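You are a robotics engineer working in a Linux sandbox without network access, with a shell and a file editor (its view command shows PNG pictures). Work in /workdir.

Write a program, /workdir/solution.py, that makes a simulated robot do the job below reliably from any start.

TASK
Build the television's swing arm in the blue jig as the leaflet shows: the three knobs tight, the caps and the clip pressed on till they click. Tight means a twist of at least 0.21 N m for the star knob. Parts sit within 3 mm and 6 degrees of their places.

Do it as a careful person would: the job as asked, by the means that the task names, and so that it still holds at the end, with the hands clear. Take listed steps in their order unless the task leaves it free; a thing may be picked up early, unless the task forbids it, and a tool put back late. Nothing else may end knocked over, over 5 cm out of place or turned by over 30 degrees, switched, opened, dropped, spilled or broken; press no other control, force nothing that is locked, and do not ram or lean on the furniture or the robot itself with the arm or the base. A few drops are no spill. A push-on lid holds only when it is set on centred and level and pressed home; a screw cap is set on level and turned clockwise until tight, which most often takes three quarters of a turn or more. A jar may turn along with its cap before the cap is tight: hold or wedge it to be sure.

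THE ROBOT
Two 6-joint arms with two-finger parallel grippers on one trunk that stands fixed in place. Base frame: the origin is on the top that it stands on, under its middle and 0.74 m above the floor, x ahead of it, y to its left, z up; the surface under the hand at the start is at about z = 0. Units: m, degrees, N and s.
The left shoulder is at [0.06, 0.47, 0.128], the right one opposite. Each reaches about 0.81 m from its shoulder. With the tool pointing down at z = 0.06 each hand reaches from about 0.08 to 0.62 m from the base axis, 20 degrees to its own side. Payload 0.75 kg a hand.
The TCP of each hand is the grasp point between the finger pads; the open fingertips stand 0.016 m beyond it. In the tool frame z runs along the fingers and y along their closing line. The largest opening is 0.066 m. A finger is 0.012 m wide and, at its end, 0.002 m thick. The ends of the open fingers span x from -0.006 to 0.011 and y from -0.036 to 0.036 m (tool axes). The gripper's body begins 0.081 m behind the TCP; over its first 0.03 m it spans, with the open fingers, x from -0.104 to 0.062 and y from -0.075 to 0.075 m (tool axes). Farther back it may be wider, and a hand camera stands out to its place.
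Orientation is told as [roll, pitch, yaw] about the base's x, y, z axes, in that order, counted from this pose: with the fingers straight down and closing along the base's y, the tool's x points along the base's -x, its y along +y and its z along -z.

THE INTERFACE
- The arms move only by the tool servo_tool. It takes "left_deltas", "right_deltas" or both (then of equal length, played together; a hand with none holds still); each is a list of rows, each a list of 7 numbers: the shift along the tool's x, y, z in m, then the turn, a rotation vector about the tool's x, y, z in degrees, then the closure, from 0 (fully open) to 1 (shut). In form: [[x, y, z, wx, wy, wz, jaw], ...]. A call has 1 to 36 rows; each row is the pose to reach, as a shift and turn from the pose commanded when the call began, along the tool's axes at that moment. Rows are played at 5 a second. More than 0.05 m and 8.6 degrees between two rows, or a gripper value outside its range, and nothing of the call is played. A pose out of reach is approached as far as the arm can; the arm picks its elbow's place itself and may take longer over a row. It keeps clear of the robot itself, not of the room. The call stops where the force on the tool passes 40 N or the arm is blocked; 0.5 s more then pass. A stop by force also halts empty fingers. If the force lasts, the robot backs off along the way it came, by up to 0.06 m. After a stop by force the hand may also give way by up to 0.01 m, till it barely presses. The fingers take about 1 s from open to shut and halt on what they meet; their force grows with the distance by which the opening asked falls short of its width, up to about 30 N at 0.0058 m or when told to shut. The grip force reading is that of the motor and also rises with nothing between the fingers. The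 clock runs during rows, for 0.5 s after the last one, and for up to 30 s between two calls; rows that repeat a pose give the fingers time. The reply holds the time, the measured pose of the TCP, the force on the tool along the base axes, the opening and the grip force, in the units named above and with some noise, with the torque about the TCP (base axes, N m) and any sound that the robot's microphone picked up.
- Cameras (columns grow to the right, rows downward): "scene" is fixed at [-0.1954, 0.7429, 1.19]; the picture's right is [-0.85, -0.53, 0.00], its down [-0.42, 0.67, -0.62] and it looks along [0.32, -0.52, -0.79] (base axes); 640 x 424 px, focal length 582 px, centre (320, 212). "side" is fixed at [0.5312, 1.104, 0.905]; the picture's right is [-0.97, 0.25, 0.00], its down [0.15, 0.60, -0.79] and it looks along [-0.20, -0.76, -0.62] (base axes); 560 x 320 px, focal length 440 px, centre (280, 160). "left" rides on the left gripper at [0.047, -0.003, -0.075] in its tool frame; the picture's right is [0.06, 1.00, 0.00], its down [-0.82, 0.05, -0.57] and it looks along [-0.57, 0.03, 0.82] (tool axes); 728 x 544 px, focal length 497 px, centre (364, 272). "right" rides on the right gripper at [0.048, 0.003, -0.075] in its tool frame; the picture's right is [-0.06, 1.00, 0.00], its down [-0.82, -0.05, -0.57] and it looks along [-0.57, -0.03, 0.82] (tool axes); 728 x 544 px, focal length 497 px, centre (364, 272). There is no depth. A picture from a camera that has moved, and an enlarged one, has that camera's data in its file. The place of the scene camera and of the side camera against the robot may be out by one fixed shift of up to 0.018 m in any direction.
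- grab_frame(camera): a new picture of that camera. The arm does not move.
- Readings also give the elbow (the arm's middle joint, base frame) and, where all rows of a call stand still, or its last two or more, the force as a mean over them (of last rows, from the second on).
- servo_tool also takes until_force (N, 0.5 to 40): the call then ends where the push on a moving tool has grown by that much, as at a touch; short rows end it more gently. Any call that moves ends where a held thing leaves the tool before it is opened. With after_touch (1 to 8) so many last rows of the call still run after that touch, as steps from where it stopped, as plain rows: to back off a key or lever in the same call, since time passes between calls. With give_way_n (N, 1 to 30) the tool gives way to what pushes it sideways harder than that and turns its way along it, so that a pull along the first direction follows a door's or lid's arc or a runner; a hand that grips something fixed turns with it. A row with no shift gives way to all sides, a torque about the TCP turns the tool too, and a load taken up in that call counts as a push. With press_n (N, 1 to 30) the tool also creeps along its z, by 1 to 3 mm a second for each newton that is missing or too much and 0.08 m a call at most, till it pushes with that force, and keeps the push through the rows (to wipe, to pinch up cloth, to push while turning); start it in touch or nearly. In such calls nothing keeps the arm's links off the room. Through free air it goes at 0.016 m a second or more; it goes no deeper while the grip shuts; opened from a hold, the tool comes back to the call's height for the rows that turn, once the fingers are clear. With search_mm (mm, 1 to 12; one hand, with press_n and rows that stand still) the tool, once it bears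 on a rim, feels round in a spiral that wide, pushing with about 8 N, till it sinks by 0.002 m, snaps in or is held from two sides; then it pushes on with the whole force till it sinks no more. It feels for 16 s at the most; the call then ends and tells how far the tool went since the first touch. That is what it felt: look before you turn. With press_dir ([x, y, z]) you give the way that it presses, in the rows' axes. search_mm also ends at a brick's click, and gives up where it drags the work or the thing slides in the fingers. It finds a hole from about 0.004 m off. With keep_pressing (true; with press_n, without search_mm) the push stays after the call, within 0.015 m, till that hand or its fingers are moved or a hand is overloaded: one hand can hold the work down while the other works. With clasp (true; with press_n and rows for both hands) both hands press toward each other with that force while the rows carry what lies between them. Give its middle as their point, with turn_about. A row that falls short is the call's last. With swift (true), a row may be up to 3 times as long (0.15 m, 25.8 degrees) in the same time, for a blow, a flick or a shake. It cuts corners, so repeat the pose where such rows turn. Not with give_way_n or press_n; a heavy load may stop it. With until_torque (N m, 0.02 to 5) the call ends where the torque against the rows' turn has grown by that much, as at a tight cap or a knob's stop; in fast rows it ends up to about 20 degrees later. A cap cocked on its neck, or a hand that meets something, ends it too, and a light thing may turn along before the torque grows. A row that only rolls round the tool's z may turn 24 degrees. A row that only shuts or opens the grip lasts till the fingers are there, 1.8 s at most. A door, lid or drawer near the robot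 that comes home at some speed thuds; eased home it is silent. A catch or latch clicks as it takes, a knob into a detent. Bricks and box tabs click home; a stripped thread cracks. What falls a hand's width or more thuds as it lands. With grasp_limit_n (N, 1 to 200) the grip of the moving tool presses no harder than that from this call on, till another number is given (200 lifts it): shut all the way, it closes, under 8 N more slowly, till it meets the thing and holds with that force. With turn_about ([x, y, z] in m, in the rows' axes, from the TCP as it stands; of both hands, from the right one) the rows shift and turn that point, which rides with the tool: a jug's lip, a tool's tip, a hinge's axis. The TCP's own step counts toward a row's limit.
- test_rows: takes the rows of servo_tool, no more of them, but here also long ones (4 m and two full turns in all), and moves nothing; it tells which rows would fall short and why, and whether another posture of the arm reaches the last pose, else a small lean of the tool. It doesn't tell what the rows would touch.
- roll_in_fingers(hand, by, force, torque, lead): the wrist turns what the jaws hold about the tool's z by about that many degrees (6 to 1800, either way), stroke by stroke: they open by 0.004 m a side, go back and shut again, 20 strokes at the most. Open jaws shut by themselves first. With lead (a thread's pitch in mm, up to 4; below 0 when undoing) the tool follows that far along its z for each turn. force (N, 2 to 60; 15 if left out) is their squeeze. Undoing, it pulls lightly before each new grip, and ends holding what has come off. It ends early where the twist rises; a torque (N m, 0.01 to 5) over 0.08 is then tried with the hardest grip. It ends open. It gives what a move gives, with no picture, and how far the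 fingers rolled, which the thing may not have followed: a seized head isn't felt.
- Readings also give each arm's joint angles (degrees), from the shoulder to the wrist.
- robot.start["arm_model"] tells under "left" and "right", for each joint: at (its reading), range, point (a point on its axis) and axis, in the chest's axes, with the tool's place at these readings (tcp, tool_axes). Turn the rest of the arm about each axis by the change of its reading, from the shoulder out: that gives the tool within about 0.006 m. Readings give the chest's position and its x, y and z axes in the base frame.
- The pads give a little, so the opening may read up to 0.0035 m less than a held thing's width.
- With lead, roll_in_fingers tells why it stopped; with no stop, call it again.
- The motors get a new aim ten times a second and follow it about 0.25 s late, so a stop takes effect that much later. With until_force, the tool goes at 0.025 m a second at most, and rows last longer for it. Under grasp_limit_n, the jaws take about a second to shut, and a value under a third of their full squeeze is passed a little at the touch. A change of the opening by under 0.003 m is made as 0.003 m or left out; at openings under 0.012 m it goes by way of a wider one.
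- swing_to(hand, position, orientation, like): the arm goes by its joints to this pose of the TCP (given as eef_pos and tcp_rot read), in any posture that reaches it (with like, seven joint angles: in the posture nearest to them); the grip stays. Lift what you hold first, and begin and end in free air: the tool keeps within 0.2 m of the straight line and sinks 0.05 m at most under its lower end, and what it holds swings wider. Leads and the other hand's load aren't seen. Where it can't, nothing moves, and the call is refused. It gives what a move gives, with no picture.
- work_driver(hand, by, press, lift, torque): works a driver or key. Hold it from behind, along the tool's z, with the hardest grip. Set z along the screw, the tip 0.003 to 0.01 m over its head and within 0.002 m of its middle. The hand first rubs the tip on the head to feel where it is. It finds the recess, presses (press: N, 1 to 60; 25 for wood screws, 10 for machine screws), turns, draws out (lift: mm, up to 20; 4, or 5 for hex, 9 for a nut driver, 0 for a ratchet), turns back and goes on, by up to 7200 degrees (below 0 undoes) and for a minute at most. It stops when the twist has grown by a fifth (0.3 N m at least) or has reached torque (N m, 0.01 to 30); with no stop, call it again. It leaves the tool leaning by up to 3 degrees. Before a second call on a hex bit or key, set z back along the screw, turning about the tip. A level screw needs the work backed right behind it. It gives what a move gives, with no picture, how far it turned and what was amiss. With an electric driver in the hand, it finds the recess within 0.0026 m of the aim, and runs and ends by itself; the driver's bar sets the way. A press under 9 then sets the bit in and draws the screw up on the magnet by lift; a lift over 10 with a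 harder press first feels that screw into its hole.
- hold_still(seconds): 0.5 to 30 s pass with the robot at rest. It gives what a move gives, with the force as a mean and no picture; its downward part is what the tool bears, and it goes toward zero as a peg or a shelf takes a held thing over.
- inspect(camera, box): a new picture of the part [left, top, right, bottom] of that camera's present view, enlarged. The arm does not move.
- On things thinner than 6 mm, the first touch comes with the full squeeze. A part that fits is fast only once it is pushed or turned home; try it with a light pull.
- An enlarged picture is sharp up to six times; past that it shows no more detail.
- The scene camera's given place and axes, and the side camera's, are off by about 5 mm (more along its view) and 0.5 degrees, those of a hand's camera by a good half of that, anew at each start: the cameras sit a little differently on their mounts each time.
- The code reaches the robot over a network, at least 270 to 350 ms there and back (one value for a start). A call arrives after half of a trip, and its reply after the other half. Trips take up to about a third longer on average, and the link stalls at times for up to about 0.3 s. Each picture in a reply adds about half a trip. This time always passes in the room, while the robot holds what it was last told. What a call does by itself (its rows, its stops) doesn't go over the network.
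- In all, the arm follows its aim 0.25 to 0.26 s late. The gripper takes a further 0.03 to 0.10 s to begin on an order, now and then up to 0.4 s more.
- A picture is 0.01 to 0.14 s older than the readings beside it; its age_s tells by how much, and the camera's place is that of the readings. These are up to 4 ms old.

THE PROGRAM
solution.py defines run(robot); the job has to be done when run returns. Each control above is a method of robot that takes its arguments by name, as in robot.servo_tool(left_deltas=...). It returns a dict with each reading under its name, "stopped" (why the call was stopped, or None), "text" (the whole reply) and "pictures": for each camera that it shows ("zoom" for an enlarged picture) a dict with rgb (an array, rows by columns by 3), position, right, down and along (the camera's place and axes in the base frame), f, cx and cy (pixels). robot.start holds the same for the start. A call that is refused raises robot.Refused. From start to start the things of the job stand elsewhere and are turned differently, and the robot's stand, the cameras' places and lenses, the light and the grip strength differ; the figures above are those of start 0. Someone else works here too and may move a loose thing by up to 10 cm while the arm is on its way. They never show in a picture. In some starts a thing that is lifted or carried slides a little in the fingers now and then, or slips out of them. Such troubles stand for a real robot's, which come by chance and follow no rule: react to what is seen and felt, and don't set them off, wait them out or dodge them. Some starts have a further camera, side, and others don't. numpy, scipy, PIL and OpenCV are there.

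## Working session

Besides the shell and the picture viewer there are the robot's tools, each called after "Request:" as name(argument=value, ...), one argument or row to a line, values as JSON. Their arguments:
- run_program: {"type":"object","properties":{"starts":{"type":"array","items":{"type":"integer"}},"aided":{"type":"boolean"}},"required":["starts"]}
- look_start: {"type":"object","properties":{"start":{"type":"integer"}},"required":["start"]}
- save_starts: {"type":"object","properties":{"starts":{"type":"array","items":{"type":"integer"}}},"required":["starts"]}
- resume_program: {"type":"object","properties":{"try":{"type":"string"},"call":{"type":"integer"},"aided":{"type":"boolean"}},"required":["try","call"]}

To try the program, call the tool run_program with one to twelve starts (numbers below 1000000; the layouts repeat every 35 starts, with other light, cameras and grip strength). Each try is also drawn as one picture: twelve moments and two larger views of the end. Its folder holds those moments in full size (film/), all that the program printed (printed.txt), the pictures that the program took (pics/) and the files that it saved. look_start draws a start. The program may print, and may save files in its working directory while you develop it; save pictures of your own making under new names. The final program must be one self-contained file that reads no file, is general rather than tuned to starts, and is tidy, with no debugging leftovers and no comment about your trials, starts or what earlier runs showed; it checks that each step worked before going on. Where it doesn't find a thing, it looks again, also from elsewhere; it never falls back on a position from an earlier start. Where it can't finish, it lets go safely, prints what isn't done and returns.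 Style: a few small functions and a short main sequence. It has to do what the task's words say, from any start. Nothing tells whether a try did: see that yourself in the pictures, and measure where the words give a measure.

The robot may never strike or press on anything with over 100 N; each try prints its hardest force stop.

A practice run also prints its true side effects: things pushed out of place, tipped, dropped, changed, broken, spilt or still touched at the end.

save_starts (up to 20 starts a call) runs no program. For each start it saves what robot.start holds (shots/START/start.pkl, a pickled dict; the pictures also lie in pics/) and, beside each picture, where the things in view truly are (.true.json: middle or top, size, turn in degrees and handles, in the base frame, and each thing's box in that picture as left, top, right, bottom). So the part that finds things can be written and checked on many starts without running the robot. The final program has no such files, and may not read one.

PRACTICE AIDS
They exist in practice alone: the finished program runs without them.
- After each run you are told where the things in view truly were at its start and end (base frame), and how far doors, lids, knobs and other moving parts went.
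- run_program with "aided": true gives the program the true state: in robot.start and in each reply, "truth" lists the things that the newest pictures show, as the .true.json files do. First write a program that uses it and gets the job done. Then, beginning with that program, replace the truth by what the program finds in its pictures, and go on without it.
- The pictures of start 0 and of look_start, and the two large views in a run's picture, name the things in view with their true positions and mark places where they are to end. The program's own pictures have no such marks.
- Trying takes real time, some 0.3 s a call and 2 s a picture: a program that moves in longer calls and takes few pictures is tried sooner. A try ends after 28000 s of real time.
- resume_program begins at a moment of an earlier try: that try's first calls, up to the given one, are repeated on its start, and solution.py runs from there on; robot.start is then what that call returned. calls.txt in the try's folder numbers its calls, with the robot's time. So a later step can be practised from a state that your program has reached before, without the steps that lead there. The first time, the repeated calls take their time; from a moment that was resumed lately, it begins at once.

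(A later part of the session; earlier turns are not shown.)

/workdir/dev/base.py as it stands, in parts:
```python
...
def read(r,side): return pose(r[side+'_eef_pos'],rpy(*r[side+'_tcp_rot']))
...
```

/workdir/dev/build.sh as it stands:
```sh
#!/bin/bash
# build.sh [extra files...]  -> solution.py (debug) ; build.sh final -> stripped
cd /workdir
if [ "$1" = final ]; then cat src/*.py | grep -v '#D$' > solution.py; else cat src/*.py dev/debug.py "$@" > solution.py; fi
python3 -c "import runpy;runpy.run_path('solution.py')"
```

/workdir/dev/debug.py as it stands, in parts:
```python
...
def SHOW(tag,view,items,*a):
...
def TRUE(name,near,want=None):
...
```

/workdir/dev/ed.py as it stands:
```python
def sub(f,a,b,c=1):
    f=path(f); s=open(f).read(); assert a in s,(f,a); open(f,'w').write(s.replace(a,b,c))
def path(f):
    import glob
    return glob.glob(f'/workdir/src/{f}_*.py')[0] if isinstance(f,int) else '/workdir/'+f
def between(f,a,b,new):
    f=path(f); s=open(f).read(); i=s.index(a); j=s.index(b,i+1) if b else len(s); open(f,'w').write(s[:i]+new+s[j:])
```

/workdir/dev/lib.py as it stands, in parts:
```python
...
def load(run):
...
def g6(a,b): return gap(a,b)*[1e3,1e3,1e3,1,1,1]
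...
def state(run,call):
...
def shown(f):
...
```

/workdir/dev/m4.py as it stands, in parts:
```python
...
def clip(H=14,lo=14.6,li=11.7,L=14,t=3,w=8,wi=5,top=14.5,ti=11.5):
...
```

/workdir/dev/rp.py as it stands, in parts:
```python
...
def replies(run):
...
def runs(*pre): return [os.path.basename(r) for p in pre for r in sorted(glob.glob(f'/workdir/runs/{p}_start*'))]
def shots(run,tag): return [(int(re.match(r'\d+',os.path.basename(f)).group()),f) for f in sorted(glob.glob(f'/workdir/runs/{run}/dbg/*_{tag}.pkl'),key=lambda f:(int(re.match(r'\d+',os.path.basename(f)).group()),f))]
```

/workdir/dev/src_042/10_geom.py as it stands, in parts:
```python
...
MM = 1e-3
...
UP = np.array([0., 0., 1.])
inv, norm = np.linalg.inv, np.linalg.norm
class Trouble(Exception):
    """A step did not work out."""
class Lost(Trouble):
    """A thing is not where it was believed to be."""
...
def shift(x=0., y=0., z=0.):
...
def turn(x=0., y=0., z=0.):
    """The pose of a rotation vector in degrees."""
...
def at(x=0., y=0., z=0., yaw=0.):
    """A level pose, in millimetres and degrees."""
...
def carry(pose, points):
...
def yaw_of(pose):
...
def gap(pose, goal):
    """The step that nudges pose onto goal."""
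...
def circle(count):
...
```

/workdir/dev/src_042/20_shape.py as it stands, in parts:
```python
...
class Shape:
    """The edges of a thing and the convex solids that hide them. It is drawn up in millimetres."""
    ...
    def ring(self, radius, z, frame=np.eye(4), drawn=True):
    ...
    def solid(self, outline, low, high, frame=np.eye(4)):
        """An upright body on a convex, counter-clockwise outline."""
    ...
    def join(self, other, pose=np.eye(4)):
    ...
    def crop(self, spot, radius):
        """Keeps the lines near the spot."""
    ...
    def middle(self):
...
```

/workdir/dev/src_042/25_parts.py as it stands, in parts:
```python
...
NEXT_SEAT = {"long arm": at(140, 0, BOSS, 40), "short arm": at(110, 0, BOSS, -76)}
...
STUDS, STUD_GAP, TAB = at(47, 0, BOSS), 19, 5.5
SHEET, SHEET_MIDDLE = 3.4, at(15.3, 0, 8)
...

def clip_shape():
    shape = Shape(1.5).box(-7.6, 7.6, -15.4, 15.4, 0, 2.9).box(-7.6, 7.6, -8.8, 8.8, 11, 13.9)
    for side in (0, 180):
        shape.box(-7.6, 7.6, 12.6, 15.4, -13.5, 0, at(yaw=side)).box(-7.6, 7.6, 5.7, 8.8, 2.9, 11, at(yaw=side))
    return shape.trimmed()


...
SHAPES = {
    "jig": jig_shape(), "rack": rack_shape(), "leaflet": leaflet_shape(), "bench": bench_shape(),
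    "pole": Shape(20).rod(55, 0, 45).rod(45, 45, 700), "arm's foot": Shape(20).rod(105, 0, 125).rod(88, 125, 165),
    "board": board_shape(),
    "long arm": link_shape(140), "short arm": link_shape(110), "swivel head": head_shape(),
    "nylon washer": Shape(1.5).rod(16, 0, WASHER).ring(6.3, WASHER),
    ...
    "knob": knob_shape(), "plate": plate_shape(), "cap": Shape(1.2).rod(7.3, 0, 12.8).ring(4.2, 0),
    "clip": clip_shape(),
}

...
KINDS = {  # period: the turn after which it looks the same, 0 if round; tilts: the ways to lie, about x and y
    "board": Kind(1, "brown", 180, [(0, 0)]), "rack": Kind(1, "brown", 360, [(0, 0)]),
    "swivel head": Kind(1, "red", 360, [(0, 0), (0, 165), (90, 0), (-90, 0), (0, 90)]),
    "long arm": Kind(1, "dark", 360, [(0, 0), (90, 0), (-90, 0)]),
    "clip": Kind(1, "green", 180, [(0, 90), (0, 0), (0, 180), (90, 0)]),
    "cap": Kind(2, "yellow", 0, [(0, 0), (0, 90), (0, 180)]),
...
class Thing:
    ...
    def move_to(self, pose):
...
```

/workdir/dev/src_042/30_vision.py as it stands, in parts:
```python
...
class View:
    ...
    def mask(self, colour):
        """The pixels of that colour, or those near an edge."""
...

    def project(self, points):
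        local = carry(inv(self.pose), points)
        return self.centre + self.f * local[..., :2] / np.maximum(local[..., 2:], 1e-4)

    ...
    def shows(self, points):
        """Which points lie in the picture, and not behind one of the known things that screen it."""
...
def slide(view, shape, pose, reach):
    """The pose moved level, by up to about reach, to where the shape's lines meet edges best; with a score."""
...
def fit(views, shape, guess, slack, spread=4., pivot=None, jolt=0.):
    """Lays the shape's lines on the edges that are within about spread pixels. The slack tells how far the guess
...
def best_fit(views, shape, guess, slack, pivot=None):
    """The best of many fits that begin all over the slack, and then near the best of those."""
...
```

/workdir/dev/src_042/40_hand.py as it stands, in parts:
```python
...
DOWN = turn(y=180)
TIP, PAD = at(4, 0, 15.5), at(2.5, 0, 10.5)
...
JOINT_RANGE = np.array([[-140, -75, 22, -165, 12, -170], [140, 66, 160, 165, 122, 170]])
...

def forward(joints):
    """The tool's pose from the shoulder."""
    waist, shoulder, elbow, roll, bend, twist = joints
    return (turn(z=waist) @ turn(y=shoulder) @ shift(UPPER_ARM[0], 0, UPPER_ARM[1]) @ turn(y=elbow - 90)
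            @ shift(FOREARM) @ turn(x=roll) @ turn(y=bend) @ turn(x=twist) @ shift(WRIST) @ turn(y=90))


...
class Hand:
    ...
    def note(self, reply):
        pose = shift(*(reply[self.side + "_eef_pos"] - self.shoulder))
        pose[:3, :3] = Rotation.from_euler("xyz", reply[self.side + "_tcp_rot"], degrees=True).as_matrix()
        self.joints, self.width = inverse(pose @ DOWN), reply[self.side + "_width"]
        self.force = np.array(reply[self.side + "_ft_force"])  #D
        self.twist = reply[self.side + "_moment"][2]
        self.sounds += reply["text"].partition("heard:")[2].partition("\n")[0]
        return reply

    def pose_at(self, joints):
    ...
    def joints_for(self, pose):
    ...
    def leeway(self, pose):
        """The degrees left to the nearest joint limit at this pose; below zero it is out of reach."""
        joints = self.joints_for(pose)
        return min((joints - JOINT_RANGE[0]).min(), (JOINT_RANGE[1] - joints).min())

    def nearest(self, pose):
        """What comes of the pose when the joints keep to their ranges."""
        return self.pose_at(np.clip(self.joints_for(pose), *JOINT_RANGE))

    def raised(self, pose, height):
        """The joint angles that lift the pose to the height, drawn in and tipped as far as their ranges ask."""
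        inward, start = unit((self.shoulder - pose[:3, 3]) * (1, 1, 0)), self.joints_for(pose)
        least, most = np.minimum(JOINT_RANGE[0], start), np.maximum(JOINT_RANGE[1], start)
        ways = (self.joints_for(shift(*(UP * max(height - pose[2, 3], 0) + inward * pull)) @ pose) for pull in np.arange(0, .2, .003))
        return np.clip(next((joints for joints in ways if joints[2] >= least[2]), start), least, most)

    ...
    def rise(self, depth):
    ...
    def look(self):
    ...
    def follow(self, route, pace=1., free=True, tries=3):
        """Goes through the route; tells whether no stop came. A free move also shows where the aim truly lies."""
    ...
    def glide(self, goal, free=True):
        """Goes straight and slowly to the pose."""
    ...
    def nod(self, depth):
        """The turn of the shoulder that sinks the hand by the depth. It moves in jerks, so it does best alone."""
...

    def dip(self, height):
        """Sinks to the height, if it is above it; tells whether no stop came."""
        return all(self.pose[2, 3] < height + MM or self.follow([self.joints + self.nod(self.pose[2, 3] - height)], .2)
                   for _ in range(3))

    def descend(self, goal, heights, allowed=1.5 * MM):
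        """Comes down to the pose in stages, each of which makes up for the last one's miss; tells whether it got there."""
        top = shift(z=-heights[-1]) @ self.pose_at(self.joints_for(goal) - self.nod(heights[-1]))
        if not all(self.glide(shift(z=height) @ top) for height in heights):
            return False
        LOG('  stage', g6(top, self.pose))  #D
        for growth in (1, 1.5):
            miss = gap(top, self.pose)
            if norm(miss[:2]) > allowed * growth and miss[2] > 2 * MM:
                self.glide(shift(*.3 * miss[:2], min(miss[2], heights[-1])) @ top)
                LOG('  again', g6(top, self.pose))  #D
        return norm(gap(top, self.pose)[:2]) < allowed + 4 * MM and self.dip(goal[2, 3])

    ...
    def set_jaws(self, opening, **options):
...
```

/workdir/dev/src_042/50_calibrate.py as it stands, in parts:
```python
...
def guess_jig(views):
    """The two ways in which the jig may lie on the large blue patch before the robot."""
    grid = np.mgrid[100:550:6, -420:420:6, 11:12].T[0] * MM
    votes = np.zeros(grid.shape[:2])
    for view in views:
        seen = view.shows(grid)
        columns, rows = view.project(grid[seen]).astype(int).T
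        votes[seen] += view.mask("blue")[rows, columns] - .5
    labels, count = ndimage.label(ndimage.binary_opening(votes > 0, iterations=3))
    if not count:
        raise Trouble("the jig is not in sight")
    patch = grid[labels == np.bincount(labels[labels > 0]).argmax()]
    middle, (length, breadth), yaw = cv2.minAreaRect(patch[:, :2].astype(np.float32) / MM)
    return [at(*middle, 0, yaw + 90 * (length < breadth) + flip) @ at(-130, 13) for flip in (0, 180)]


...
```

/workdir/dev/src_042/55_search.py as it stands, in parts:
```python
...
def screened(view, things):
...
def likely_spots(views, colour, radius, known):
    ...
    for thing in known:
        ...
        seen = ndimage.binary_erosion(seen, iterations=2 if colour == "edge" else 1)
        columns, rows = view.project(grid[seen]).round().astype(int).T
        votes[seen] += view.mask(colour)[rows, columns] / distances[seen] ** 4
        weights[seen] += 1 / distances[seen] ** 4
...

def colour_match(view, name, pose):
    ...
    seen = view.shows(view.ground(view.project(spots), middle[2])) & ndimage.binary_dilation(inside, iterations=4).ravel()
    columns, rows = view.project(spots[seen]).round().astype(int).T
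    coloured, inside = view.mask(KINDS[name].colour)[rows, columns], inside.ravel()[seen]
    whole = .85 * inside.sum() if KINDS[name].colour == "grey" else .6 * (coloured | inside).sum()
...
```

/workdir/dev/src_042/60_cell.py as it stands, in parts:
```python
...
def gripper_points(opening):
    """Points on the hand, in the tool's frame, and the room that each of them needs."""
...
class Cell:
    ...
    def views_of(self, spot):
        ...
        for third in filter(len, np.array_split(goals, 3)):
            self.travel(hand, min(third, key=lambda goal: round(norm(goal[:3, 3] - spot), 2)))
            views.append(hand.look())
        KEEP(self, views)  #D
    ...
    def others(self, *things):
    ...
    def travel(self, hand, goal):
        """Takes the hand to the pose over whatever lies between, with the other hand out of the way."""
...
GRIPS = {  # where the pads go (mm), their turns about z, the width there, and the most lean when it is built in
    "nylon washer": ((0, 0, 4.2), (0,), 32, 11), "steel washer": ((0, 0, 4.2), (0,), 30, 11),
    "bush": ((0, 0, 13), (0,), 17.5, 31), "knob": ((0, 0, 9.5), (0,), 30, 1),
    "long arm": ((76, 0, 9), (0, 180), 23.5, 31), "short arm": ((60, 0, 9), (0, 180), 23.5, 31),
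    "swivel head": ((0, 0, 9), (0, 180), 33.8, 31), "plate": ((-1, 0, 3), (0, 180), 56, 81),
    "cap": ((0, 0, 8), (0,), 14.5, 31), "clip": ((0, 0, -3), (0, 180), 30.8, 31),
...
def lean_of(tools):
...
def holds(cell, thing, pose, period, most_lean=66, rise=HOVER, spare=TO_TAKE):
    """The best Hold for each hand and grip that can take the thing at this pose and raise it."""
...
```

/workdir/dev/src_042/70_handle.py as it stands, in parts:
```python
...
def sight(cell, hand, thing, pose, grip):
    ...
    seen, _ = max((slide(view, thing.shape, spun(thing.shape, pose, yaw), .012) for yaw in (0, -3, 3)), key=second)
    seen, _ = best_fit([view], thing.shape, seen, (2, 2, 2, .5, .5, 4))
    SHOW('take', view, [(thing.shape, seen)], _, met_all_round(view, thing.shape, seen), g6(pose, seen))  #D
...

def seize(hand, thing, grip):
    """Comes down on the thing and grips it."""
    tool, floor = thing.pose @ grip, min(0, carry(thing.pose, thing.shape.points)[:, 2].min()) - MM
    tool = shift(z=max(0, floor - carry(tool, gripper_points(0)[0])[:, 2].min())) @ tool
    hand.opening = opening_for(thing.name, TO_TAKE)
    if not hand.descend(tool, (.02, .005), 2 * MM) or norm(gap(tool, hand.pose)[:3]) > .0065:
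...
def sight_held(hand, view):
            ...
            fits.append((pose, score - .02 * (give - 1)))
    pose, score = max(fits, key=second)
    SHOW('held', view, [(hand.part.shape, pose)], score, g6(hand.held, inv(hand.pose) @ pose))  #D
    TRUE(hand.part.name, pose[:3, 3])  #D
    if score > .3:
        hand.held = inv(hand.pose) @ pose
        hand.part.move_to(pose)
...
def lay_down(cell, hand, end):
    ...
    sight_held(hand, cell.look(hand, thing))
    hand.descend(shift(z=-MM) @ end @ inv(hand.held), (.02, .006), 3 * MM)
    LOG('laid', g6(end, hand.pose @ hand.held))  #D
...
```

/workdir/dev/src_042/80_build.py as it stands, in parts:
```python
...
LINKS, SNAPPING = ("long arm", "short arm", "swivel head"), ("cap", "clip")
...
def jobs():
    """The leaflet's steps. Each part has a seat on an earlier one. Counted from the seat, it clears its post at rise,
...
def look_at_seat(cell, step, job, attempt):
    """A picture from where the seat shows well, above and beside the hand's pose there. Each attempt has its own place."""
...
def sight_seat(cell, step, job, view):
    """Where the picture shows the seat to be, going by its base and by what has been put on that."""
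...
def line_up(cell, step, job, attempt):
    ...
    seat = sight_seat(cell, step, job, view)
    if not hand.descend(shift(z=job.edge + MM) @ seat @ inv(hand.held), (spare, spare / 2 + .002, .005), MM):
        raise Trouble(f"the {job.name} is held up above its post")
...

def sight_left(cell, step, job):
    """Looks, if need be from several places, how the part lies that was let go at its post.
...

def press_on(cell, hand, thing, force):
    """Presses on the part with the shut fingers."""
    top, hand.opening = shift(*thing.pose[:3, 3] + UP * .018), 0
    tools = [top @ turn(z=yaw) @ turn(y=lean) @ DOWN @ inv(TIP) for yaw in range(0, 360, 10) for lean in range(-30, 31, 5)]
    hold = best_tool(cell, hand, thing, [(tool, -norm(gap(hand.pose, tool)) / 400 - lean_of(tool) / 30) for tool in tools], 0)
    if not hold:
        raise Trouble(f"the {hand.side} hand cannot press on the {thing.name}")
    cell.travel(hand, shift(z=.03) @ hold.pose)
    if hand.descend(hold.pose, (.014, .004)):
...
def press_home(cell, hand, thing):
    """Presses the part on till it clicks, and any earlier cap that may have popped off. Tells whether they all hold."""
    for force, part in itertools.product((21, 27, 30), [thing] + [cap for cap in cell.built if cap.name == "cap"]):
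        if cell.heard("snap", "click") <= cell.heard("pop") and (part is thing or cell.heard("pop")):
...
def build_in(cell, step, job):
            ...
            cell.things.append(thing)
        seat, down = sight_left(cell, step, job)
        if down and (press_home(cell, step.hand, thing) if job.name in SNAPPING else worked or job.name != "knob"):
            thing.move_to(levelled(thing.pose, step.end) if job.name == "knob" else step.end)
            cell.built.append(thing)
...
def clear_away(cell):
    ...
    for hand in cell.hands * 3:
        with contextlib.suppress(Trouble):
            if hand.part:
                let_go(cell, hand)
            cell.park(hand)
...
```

```bash
cd /workdir; cat > /tmp/e1.py <<'E'
from ed import *
# tab model
sub(25,'def clip_shape():','''def tab_shape():
    """What shows best of the plate from above: the top of its tab."""
    shape = Shape(1.2).path([(13, -28, TAB), (-9, -28, TAB), (-9, 28, TAB), (13, 28, TAB)])
    shape.solid([(13.6, -56.4), (17, -56.4), (17, 56.4), (13.6, 56.4)], -39.4, 55.4)
    return shape.ring(4.25, TAB, at(y=STUD_GAP)).ring(4.25, TAB, at(y=-STUD_GAP))


def clip_shape():''')
sub(25,'''    "clip": clip_shape(),
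''','''    "clip": clip_shape(), "tab": tab_shape(),
''')
sub(70,'''    pose, score = max(fits, key=second)
''','''    pose, score = max(fits, key=second)
    if hand.part.name == "plate" and abs((inv(pose @ SHEET_MIDDLE) @ view.pose)[0, 3]) < .025:
        pose[:3, 3] = guess[:3, 3]  # Seen edge-on, the sheet tells only its tilt.
        pose, score = best_fit([view], SHAPES["tab"], pose, (2, .4, 2, .3, .3, .3), hand.pose @ PAD)
''')
# colours at points
sub(30,'''    def project(self, points):''','''    def has(self, colour, points):
        columns, rows = self.project(points).round().astype(int).T
        return self.mask(colour)[rows, columns]

    def project(self, points):''')
sub(50,'''        columns, rows = view.project(grid[seen]).astype(int).T
        votes[seen] += view.mask("blue")[rows, columns] - .5''','''        votes[seen] += view.has("blue", grid[seen]) - .5''')
sub(55,'''        columns, rows = view.project(grid[seen]).round().astype(int).T
        votes[seen] += view.mask(colour)[rows, columns] / distances[seen] ** 4''','''        votes[seen] += view.has(colour, grid[seen]) / distances[seen] ** 4''')
sub(55,'''    columns, rows = view.project(spots[seen]).round().astype(int).T
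    coloured, inside = view.mask(KINDS[name].colour)[rows, columns], inside.ravel()[seen]''','''    coloured, inside = view.has(KINDS[name].colour, spots[seen]), inside.ravel()[seen]''')
# shoulder range
sub(40,'''def forward(joints):''','''def joint_range(joints):
    """The joints' ranges at this turn of the waist. The upper arm must not lean far out sideways, where a wall may be."""
    least, most = JOINT_RANGE.astype(float)
    least[1] = -np.degrees(np.arcsin(.31 / max(abs(np.sin(np.radians(joints[0]))), .32)))
    return least, most


def forward(joints):''')
sub(40,'''        return min((joints - JOINT_RANGE[0]).min(), (JOINT_RANGE[1] - joints).min())''','''        least, most = joint_range(joints)
        return min((joints - least).min(), (most - joints).min())''')
sub(40,'''        return self.pose_at(np.clip(self.joints_for(pose), *JOINT_RANGE))''','''        joints = self.joints_for(pose)
        return self.pose_at(np.clip(joints, *joint_range(joints)))''')
sub(40,'''        least, most = np.minimum(JOINT_RANGE[0], start), np.maximum(JOINT_RANGE[1], start)''','''        least, _, most = np.sort([*joint_range(start), start], 0)''')
between(40,'    def dip(self, height):','    def descend(','''    def dip(self, height):
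        """Sinks to the height, if it is above it, or until it rests on something; tells whether no stop came."""
        for _ in range(3):
            depth = self.pose[2, 3] - height
            if depth > MM and not self.follow([self.joints + self.nod(depth)], .2):
                return False
            if self.pose[2, 3] - height > max(depth - MM, 3 * MM):
                break
        return True

''')
sub(40,'''        return norm(gap(top, self.pose)[:2]) < allowed + 4 * MM and self.dip(goal[2, 3])''','''        miss = gap(top, self.pose)
        return norm(miss[:2]) < allowed + 4 * MM and miss[2] < heights[-1] + .01 and self.dip(goal[2, 3])''')
sub(60,'''            self.travel(hand, min(third, key=lambda goal: round(norm(goal[:3, 3] - spot), 2)))
            views.append(hand.look())''','''            with contextlib.suppress(Trouble):
                self.travel(hand, min(third, key=lambda goal: round(norm(goal[:3, 3] - spot), 2)))
                views.append(hand.look())''')
sub(60,'"bush": ((0, 0, 13)','"bush": ((0, 0, 14)')
sub(70,'''seen, (2, 2, 2, .5, .5, 4))''','''seen, (2, 2, .1 if thing.name in NEXT_SEAT else 2, .5, .5, 4))''')
sub(70,'''def seize(hand, thing, grip):
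    """Comes down on the thing and grips it."""
    tool, floor = thing.pose @ grip, min(0, carry(thing.pose, thing.shape.points)[:, 2].min()) - MM
    tool = shift(z=max(0, floor - carry(tool, gripper_points(0)[0])[:, 2].min())) @ tool
''','''def kept_above(tool, floor):
    """The tool's pose, raised if the fingertips would go more than a little below the floor."""
    return shift(z=max(0, floor - MM - carry(tool, gripper_points(0)[0])[:, 2].min())) @ tool


def seize(hand, thing, grip):
    """Comes down on the thing and grips it."""
    tool = kept_above(thing.pose @ grip, np.clip(carry(thing.pose, thing.shape.points)[:, 2].min(), -.003, 0))
''')
sub(70,'''hand.descend(shift(z=-MM) @ end @ inv(hand.held), (.02''','''hand.descend(kept_above(shift(z=-MM) @ end @ inv(hand.held), 0), (.02''')
sub(80,'''    if not hand.descend(shift(z=job.edge + MM) @ seat @ inv(hand.held), (spare, spare / 2 + .002, .005), MM):''','''    tool = shift(z=job.edge + MM) @ seat @ inv(hand.held)
    hand.glide(hand.pose_at(hand.raised(tool, tool[2, 3] + spare + .014)))  # The arm sags as it draws in.
    if not hand.descend(tool, (spare, spare / 2 + .002, .005), MM):''')
between(80,'def sight_left(','def press_on(','''def fit_left(view, job, seat):
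    """The pose at or near the seat in which the picture shows the part best, with a score."""
    shape = Shape().join(SHAPES["tab" if job.name == "plate" else job.name]).crop(0, .06)
    guesses = [shift(z=job.edge * share) @ seat for share in (0, .5, 1)]
    guesses += [slide(view, shape, guess, .03)[0] for guess in guesses if job.name == "clip"]
    fits = [best_fit([view], shape, guess, (.7, .7, 2, 3, 3, 15 if job.name == "knob" else 2), guess) for guess in guesses]
    pose, score = max(fits, key=lambda fit: fit[1] - 8 * abs(gap(seat, fit[0])[2]))
    face = carry(pose, circle(24) * .01 + UP * .004)
    face = face[view.shows(face)]
    bare = gap(seat, pose)[2] < -.0045 or job.name == "nylon washer" and view.has("dark", face).sum() > .8 * len(face) + 1
    return pose, 0 if bare else score


def sight_left(cell, step, job):
    """Looks, if need be from several places, how the part lies that was let go at its post.
    Gives the seat's pose as seen, and whether the part is down on it."""
    thing, sightings = step.thing, []
    thing.move_to(step.end)
    for attempt in range(3):
        view = look_at_seat(cell, step, job, attempt)
        seat = sight_seat(cell, step, job, view)
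        pose, score = fit_left(screened(view, cell.others(thing)), job, seat)
        SHOW('sits', view, [(thing.shape, pose)], score, g6(seat, pose))  #D
        TRUE(thing.name, thing.middle, carry(step.end, thing.shape.middle))  #D
        beside, height = norm(gap(seat, pose)[:2]), gap(seat, pose)[2] - job.proud * (job.name in SNAPPING)
        down = beside < .005 and height < .005 and lean_of(pose @ DOWN) < 12
        sightings += [(score + down, pose, seat, down)] * bool(score > .45)
        if score > .45 and down:
            break
    if not sightings:
        raise Lost(thing)
    _, pose, seat, down = max(sightings, key=first)
    thing.move_to(pose)
    return seat, down


''')
sub(80,'''    top, hand.opening = shift(*thing.pose[:3, 3] + UP * .018), 0
''','''    top = shift(*thing.pose[:3, 3] + UP * .018)
''')
sub(80,'''    if not hold:
        raise Trouble(f"the {hand.side} hand cannot press on the {thing.name}")
''','''    hand.rise(max(top[2, 3] + .045 - hand.pose[2, 3], 0))
    if not hold or hand.set_jaws(0) > .005:
        raise Trouble(f"the {hand.side} hand cannot press on the {thing.name}")
''')
sub(80,'if cap.name == "cap"]','if cap.name == thing.name]')
E
dev/py /tmp/e1.py; cat > /tmp/w14.py <<'E'
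from lib import *
from rp import *
J=list(jobs()); n=0
for run in runs(sys.argv[1]):
    for tag in('stack','work'):
      for c,f in shots(run,tag):
        e=pickle.load(open(f,'rb')); k=len(e['built'])-1
        if k>=19 or tag=='work' and k not in(0,5,15,18): continue
        job=J[k]; seat=e['items'][0][1]@dict(e['built'])[job.base]@job.seat
        if tag=='stack':
            v,e=shown(f.replace('a_stack','b_sits')); T=e['items'][0][1]
            if job.name in('knob','clip'): seat=seat@turn(z=round((yaw_of(T)-yaw_of(seat))/20)*20)
        else: v,e=shown(f); v.screens+=[Thing(*t) for t in e['built']]
        P,s=fit_left(v,job,seat); g=g6(seat,P); n+=1
        down=s>.45 and norm(g[:2])<4 and g[2]<5+job.proud*1e3*(job.name in SNAPPING) and lean_of(P@DOWN)<12
        if down!=(tag=='stack'): print(run[4:],c,tag,k,job.name,round(s,2),g[:3].round(1))
print(n)
E
dev/py /tmp/w14.py 041 > /tmp/o1 & dev/py /tmp/w14.py 042 > /tmp/o2; wait; cat /tmp/o1 /tmp/o2 | grep -v "work 0"; cat /tmp/o1 /tmp/o2 | grep -c "work 0"
```

```text
start75 653 work 15 plate 0.6 [ 0.3 -0.4 -0.4]
start79 400 stack 8 steel washer 0.72 [-0.2  3.1 13. ]
start79 402 stack 8 steel washer 0.73 [ 2.   1.4 10.2]
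start79 404 stack 8 steel washer 0.71 [-0.5  0.8 14.4]
start79 477 stack 8 steel washer 0.7 [-0.1  3.6 12.6]
start83 424 stack 8 steel washer 0.75 [ 0.4 -0.  13. ]
start88 793 work 15 plate 0.9 [ 1.3  0.1 -3.2]
start89 718 work 15 plate 0.9 [ 0.4  1.5 -2.6]
start90 331 stack 6 bush 0.32 [ 2.  -1.  -0.5]
start90 333 stack 6 bush 0.38 [-2.   1.3 -4. ]
start90 335 stack 6 bush 0.36 [ 2.3 -1.  -3.9]
start92 659 work 15 plate 0.71 [ 0.8  0.3 -2.3]
280
start105 896 stack 18 clip 0.6 [ -5.1 -20.9  -0.1]
start105 898 stack 18 clip 0.7 [ -5.1 -20.7   0.6]
start105 900 stack 18 clip 0.35 [-2.2 -0.6 -2.8]
start112 387 stack 5 nylon washer 0 [ 0.   0.1 -0.3]
start112 642 stack 12 swivel head 0.44 [ 1.3  1.5 10.4]
start112 644 stack 12 swivel head 0.45 [0.6 1.8 9.8]
start112 646 stack 12 swivel head 0.51 [-0.   0.4 10.1]
start112 661 stack 12 swivel head 0.26 [ 0.6  0.  -0.7]
start112 663 stack 12 swivel head 0.24 [ 0.  -0.1  1.1]
start112 665 stack 12 swivel head 0.31 [-0.1 -0.   1.6]
start116 316 work 5 nylon washer 0.84 [ 0.8 -0.3  2.3]
start121 727 work 15 plate 0.65 [-0.3 -0.2 -1.4]
start121 843 work 15 plate 0.84 [-0.7  0.4 -1.7]
start129 770 work 15 plate 0.79 [ 1.7  0.4 -1.9]
start133 758 stack 15 plate 0 [ 0.9 -0.  -6.4]
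272
0
```

```bash
cd /workdir; cat > /tmp/w15.py <<'E'
from rp import *
np.set_printoptions(suppress=True,linewidth=200,precision=1)
A=[];S=[]
for run in runs('041','042'):
    R=replies(run); L=open(f'/workdir/runs/{run}/log.txt').read()
    for m in re.finditer(r'\[(\d+) \d+s\]   (?:stage|again) \[([^\]]*)\]\n\[(\d+) \d+s\] width',L):
        a,b=int(m.group(1)),int(m.group(3)); z=float(m.group(2).split()[2]); S.append(z)
        for c in range(a+1,b):
            A.append((z-(R[a]['pos'][2]-R[c-1]['pos'][2])*1e3,(R[c-1]['pos'][2]-R[c]['pos'][2])*1e3,R[c-1]['f'][2],R[c]['f'][2],(R[c]['pos'][2]-R[b-1]['pos'][2])*1e3))
A=np.array(A); print(len(A),np.percentile(S,[1,50,99,100]))
k=(A[:,0]>3)&(A[:,1]<1); print('no progress',k.sum(),'later moved',(A[k,4]>2).sum())
k=A[:,1]>1.5; print('force before a moving dip',np.percentile(A[k,2],[50,90,99,100]),'after',np.percentile(A[k,3],[50,90,99,100]))
print(np.sort(A[:,3])[-25:])
E
dev/py /tmp/w15.py
```

```text
769 [-2.1  5.1  8.8 11. ]
no progress 11 later moved 9
force before a moving dip [5.2 6.6 7.5 7.8] after [ 4.3  6.4  9.3 13.9]
[11.5 11.6 11.6 11.8 11.8 11.9 12.2 12.4 12.6 12.6 12.8 13.  13.2 13.5 13.7 13.9 13.9 14.2 14.2 14.3 14.9 15.2 15.4 15.7 16.2]
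```

```bash
cd /workdir; cat > /tmp/e2.py <<'E'
from ed import *
between(40,'    def dip(self, height):','    def descend(','''    def dip(self, height):
        """Sinks to the height, if it is above it and bears on nothing; tells whether no stop came."""
        return all(self.pose[2, 3] < height + MM or self.force[2] > 13
                   or self.follow([self.joints + self.nod(self.pose[2, 3] - height)], .2) for _ in range(3))

''')
sub(40,'''        self.force = np.array(reply[self.side + "_ft_force"])  #D
        self.twist = reply[self.side + "_moment"][2]''','''        self.force, self.twist = np.array(reply[self.side + "_ft_force"]), reply[self.side + "_moment"][2]''')
sub(80,'''    face = carry(pose, circle(24) * .01 + UP * .004)
    face = face[view.shows(face)]
    bare = gap(seat, pose)[2] < -.0045 or job.name == "nylon washer" and view.has("dark", face).sum() > .8 * len(face) + 1
    return pose, 0 if bare else score
''','''    face = carry(pose, circle(24) * .009 + UP * .004)
    face = face[view.shows(face)]
    bare = job.name in BARE_SEATS and view.has(BARE_SEATS[job.name], face).sum() > .8 * len(face)
    return pose, 0 if bare or gap(seat, pose)[2] < -.0045 else score
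''')
sub(80,'''TIGHT = ''','''BARE_SEATS = {"nylon washer": "dark", "plate": "red"}  # The colours of seats that have much the outline of their parts.
TIGHT = ''')
sub(80,'''        seat, down = sight_left(cell, step, job)
''','''        seat, down = sight_left(cell, step, job)
        down = down or worked and "washer" in job.name
''')
E
dev/py /tmp/e2.py; dev/py /tmp/w14.py 041 > /tmp/o1 & dev/py /tmp/w14.py 042 > /tmp/o2; wait; cat /tmp/o1 /tmp/o2 | grep -E "plate|nylon"; dev/py dev/undef.py; cat dev/t1.py; ls dev/*.py | tr '\n' ' '
```

```text
start88 793 work 15 plate 0.9 [ 1.3  0.1 -3.2]
start89 718 work 15 plate 0.9 [ 0.4  1.5 -2.6]
start112 387 stack 5 nylon washer 0 [ 0.   0.1 -0.3]
start116 316 work 5 nylon washer 0.84 [ 0.8 -0.3  2.3]
start133 758 stack 15 plate 0 [ 0.9 -0.  -6.4]
unused: ['__getattr__'] []
def run(robot):
    try:
        cell=RESTORE(robot)
        if len(cell.built)==1:
            for clip in cell.loose('clip'): fetch_out(cell,clip)
        for job in list(jobs())[len(cell.built)-1:]: install(cell,job)
        square_up(cell)
    except Exception: LOG(traceback.format_exc())
    try: clear_away(ST['cell'])
    except Exception: LOG(traceback.format_exc())
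dev/base.py dev/c9.py dev/debug.py dev/e0.py dev/e1.py dev/e2.py dev/e3.py dev/e4.py dev/e5.py dev/e6.py dev/e7.py dev/ed.py dev/f1.py dev/g1.py dev/g2.py dev/g3.py dev/k1.py dev/lib.py dev/m1.py dev/m2.py dev/m3.py dev/m4.py dev/m5.py dev/m6.py dev/mont.py dev/p1.py dev/p10.py dev/p11.py dev/p12.py dev/p13.py dev/p2.py dev/p3.py dev/p4.py dev/p5.py dev/p6.py dev/p7.py dev/p8.py dev/p9.py dev/q1.py dev/rp.py dev/s2.py dev/sm.py dev/t1.py dev/t2.py dev/t3.py dev/t4.py dev/t_survey.py dev/undef.py dev/v1.py dev/v10.py dev/v11.py dev/v12.py dev/v13.py dev/v14.py dev/v15.py dev/v16.py dev/v17.py dev/v18.py dev/v2.py dev/v3.py dev/v4.py dev/v5.py dev/v6.py dev/v7.py dev/v8.py dev/v9.py dev/y1.py 
```

```bash
cd /workdir; cat > /tmp/w16.py <<'E'
from lib import *
import lib
from rp import *
seen=set(); new=lib.joint_range
for run in runs('042','041','033','031'):
    k=int(run.split('t')[-1])%35
    if k in seen or k%2!=int(sys.argv[1]): continue
    seen.add(k); c=state(run,min(int(os.path.basename(f)[:-4]) for f in glob.glob(f'/workdir/runs/{run}/state/*')))
    for t in c.things:
        if t.name in GRIPS and min(norm((t.middle-h.shoulder)[:2]) for h in c.hands)<.26:
            w=[]
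            for f in(lambda j:JOINT_RANGE,new):
                lib.joint_range=f; w.append(max([h.worth for h in holds(c,t,t.pose,KINDS[t.name].period).values()],default=-9))
            if w[0]-w[1]>.25: print(k,t.name,t.middle.round(2),np.round(w,2))
print(sorted(seen))
E
dev/py /tmp/w16.py 0 & dev/py /tmp/w16.py 1; wait; dev/build.sh dev/t1.py; rm -f dev/ABORT
```

```text
9 swivel head [0.14 0.29 0.02] [-0.09 -0.36]
25 short arm [0.17 0.31 0.03] [-0.17 -0.72]
[1, 3, 5, 7, 9, 11, 13, 15, 17, 19, 21, 23, 25, 27, 29, 31, 33]
2 knob [ 0.13 -0.31  0.01] [-0.08 -0.41]
16 swivel head [0.1  0.3  0.02] [-0.04 -0.33]
22 swivel head [0.06 0.31 0.02] [-0.14 -0.49]
22 knob [ 0.05 -0.28  0.01] [-0.02 -0.37]
30 clip [0.15 0.31 0.01] [-0.08 -0.37]
[0, 2, 4, 6, 8, 10, 12, 14, 16, 18, 20, 22, 24, 26, 28, 30, 32, 34]
```

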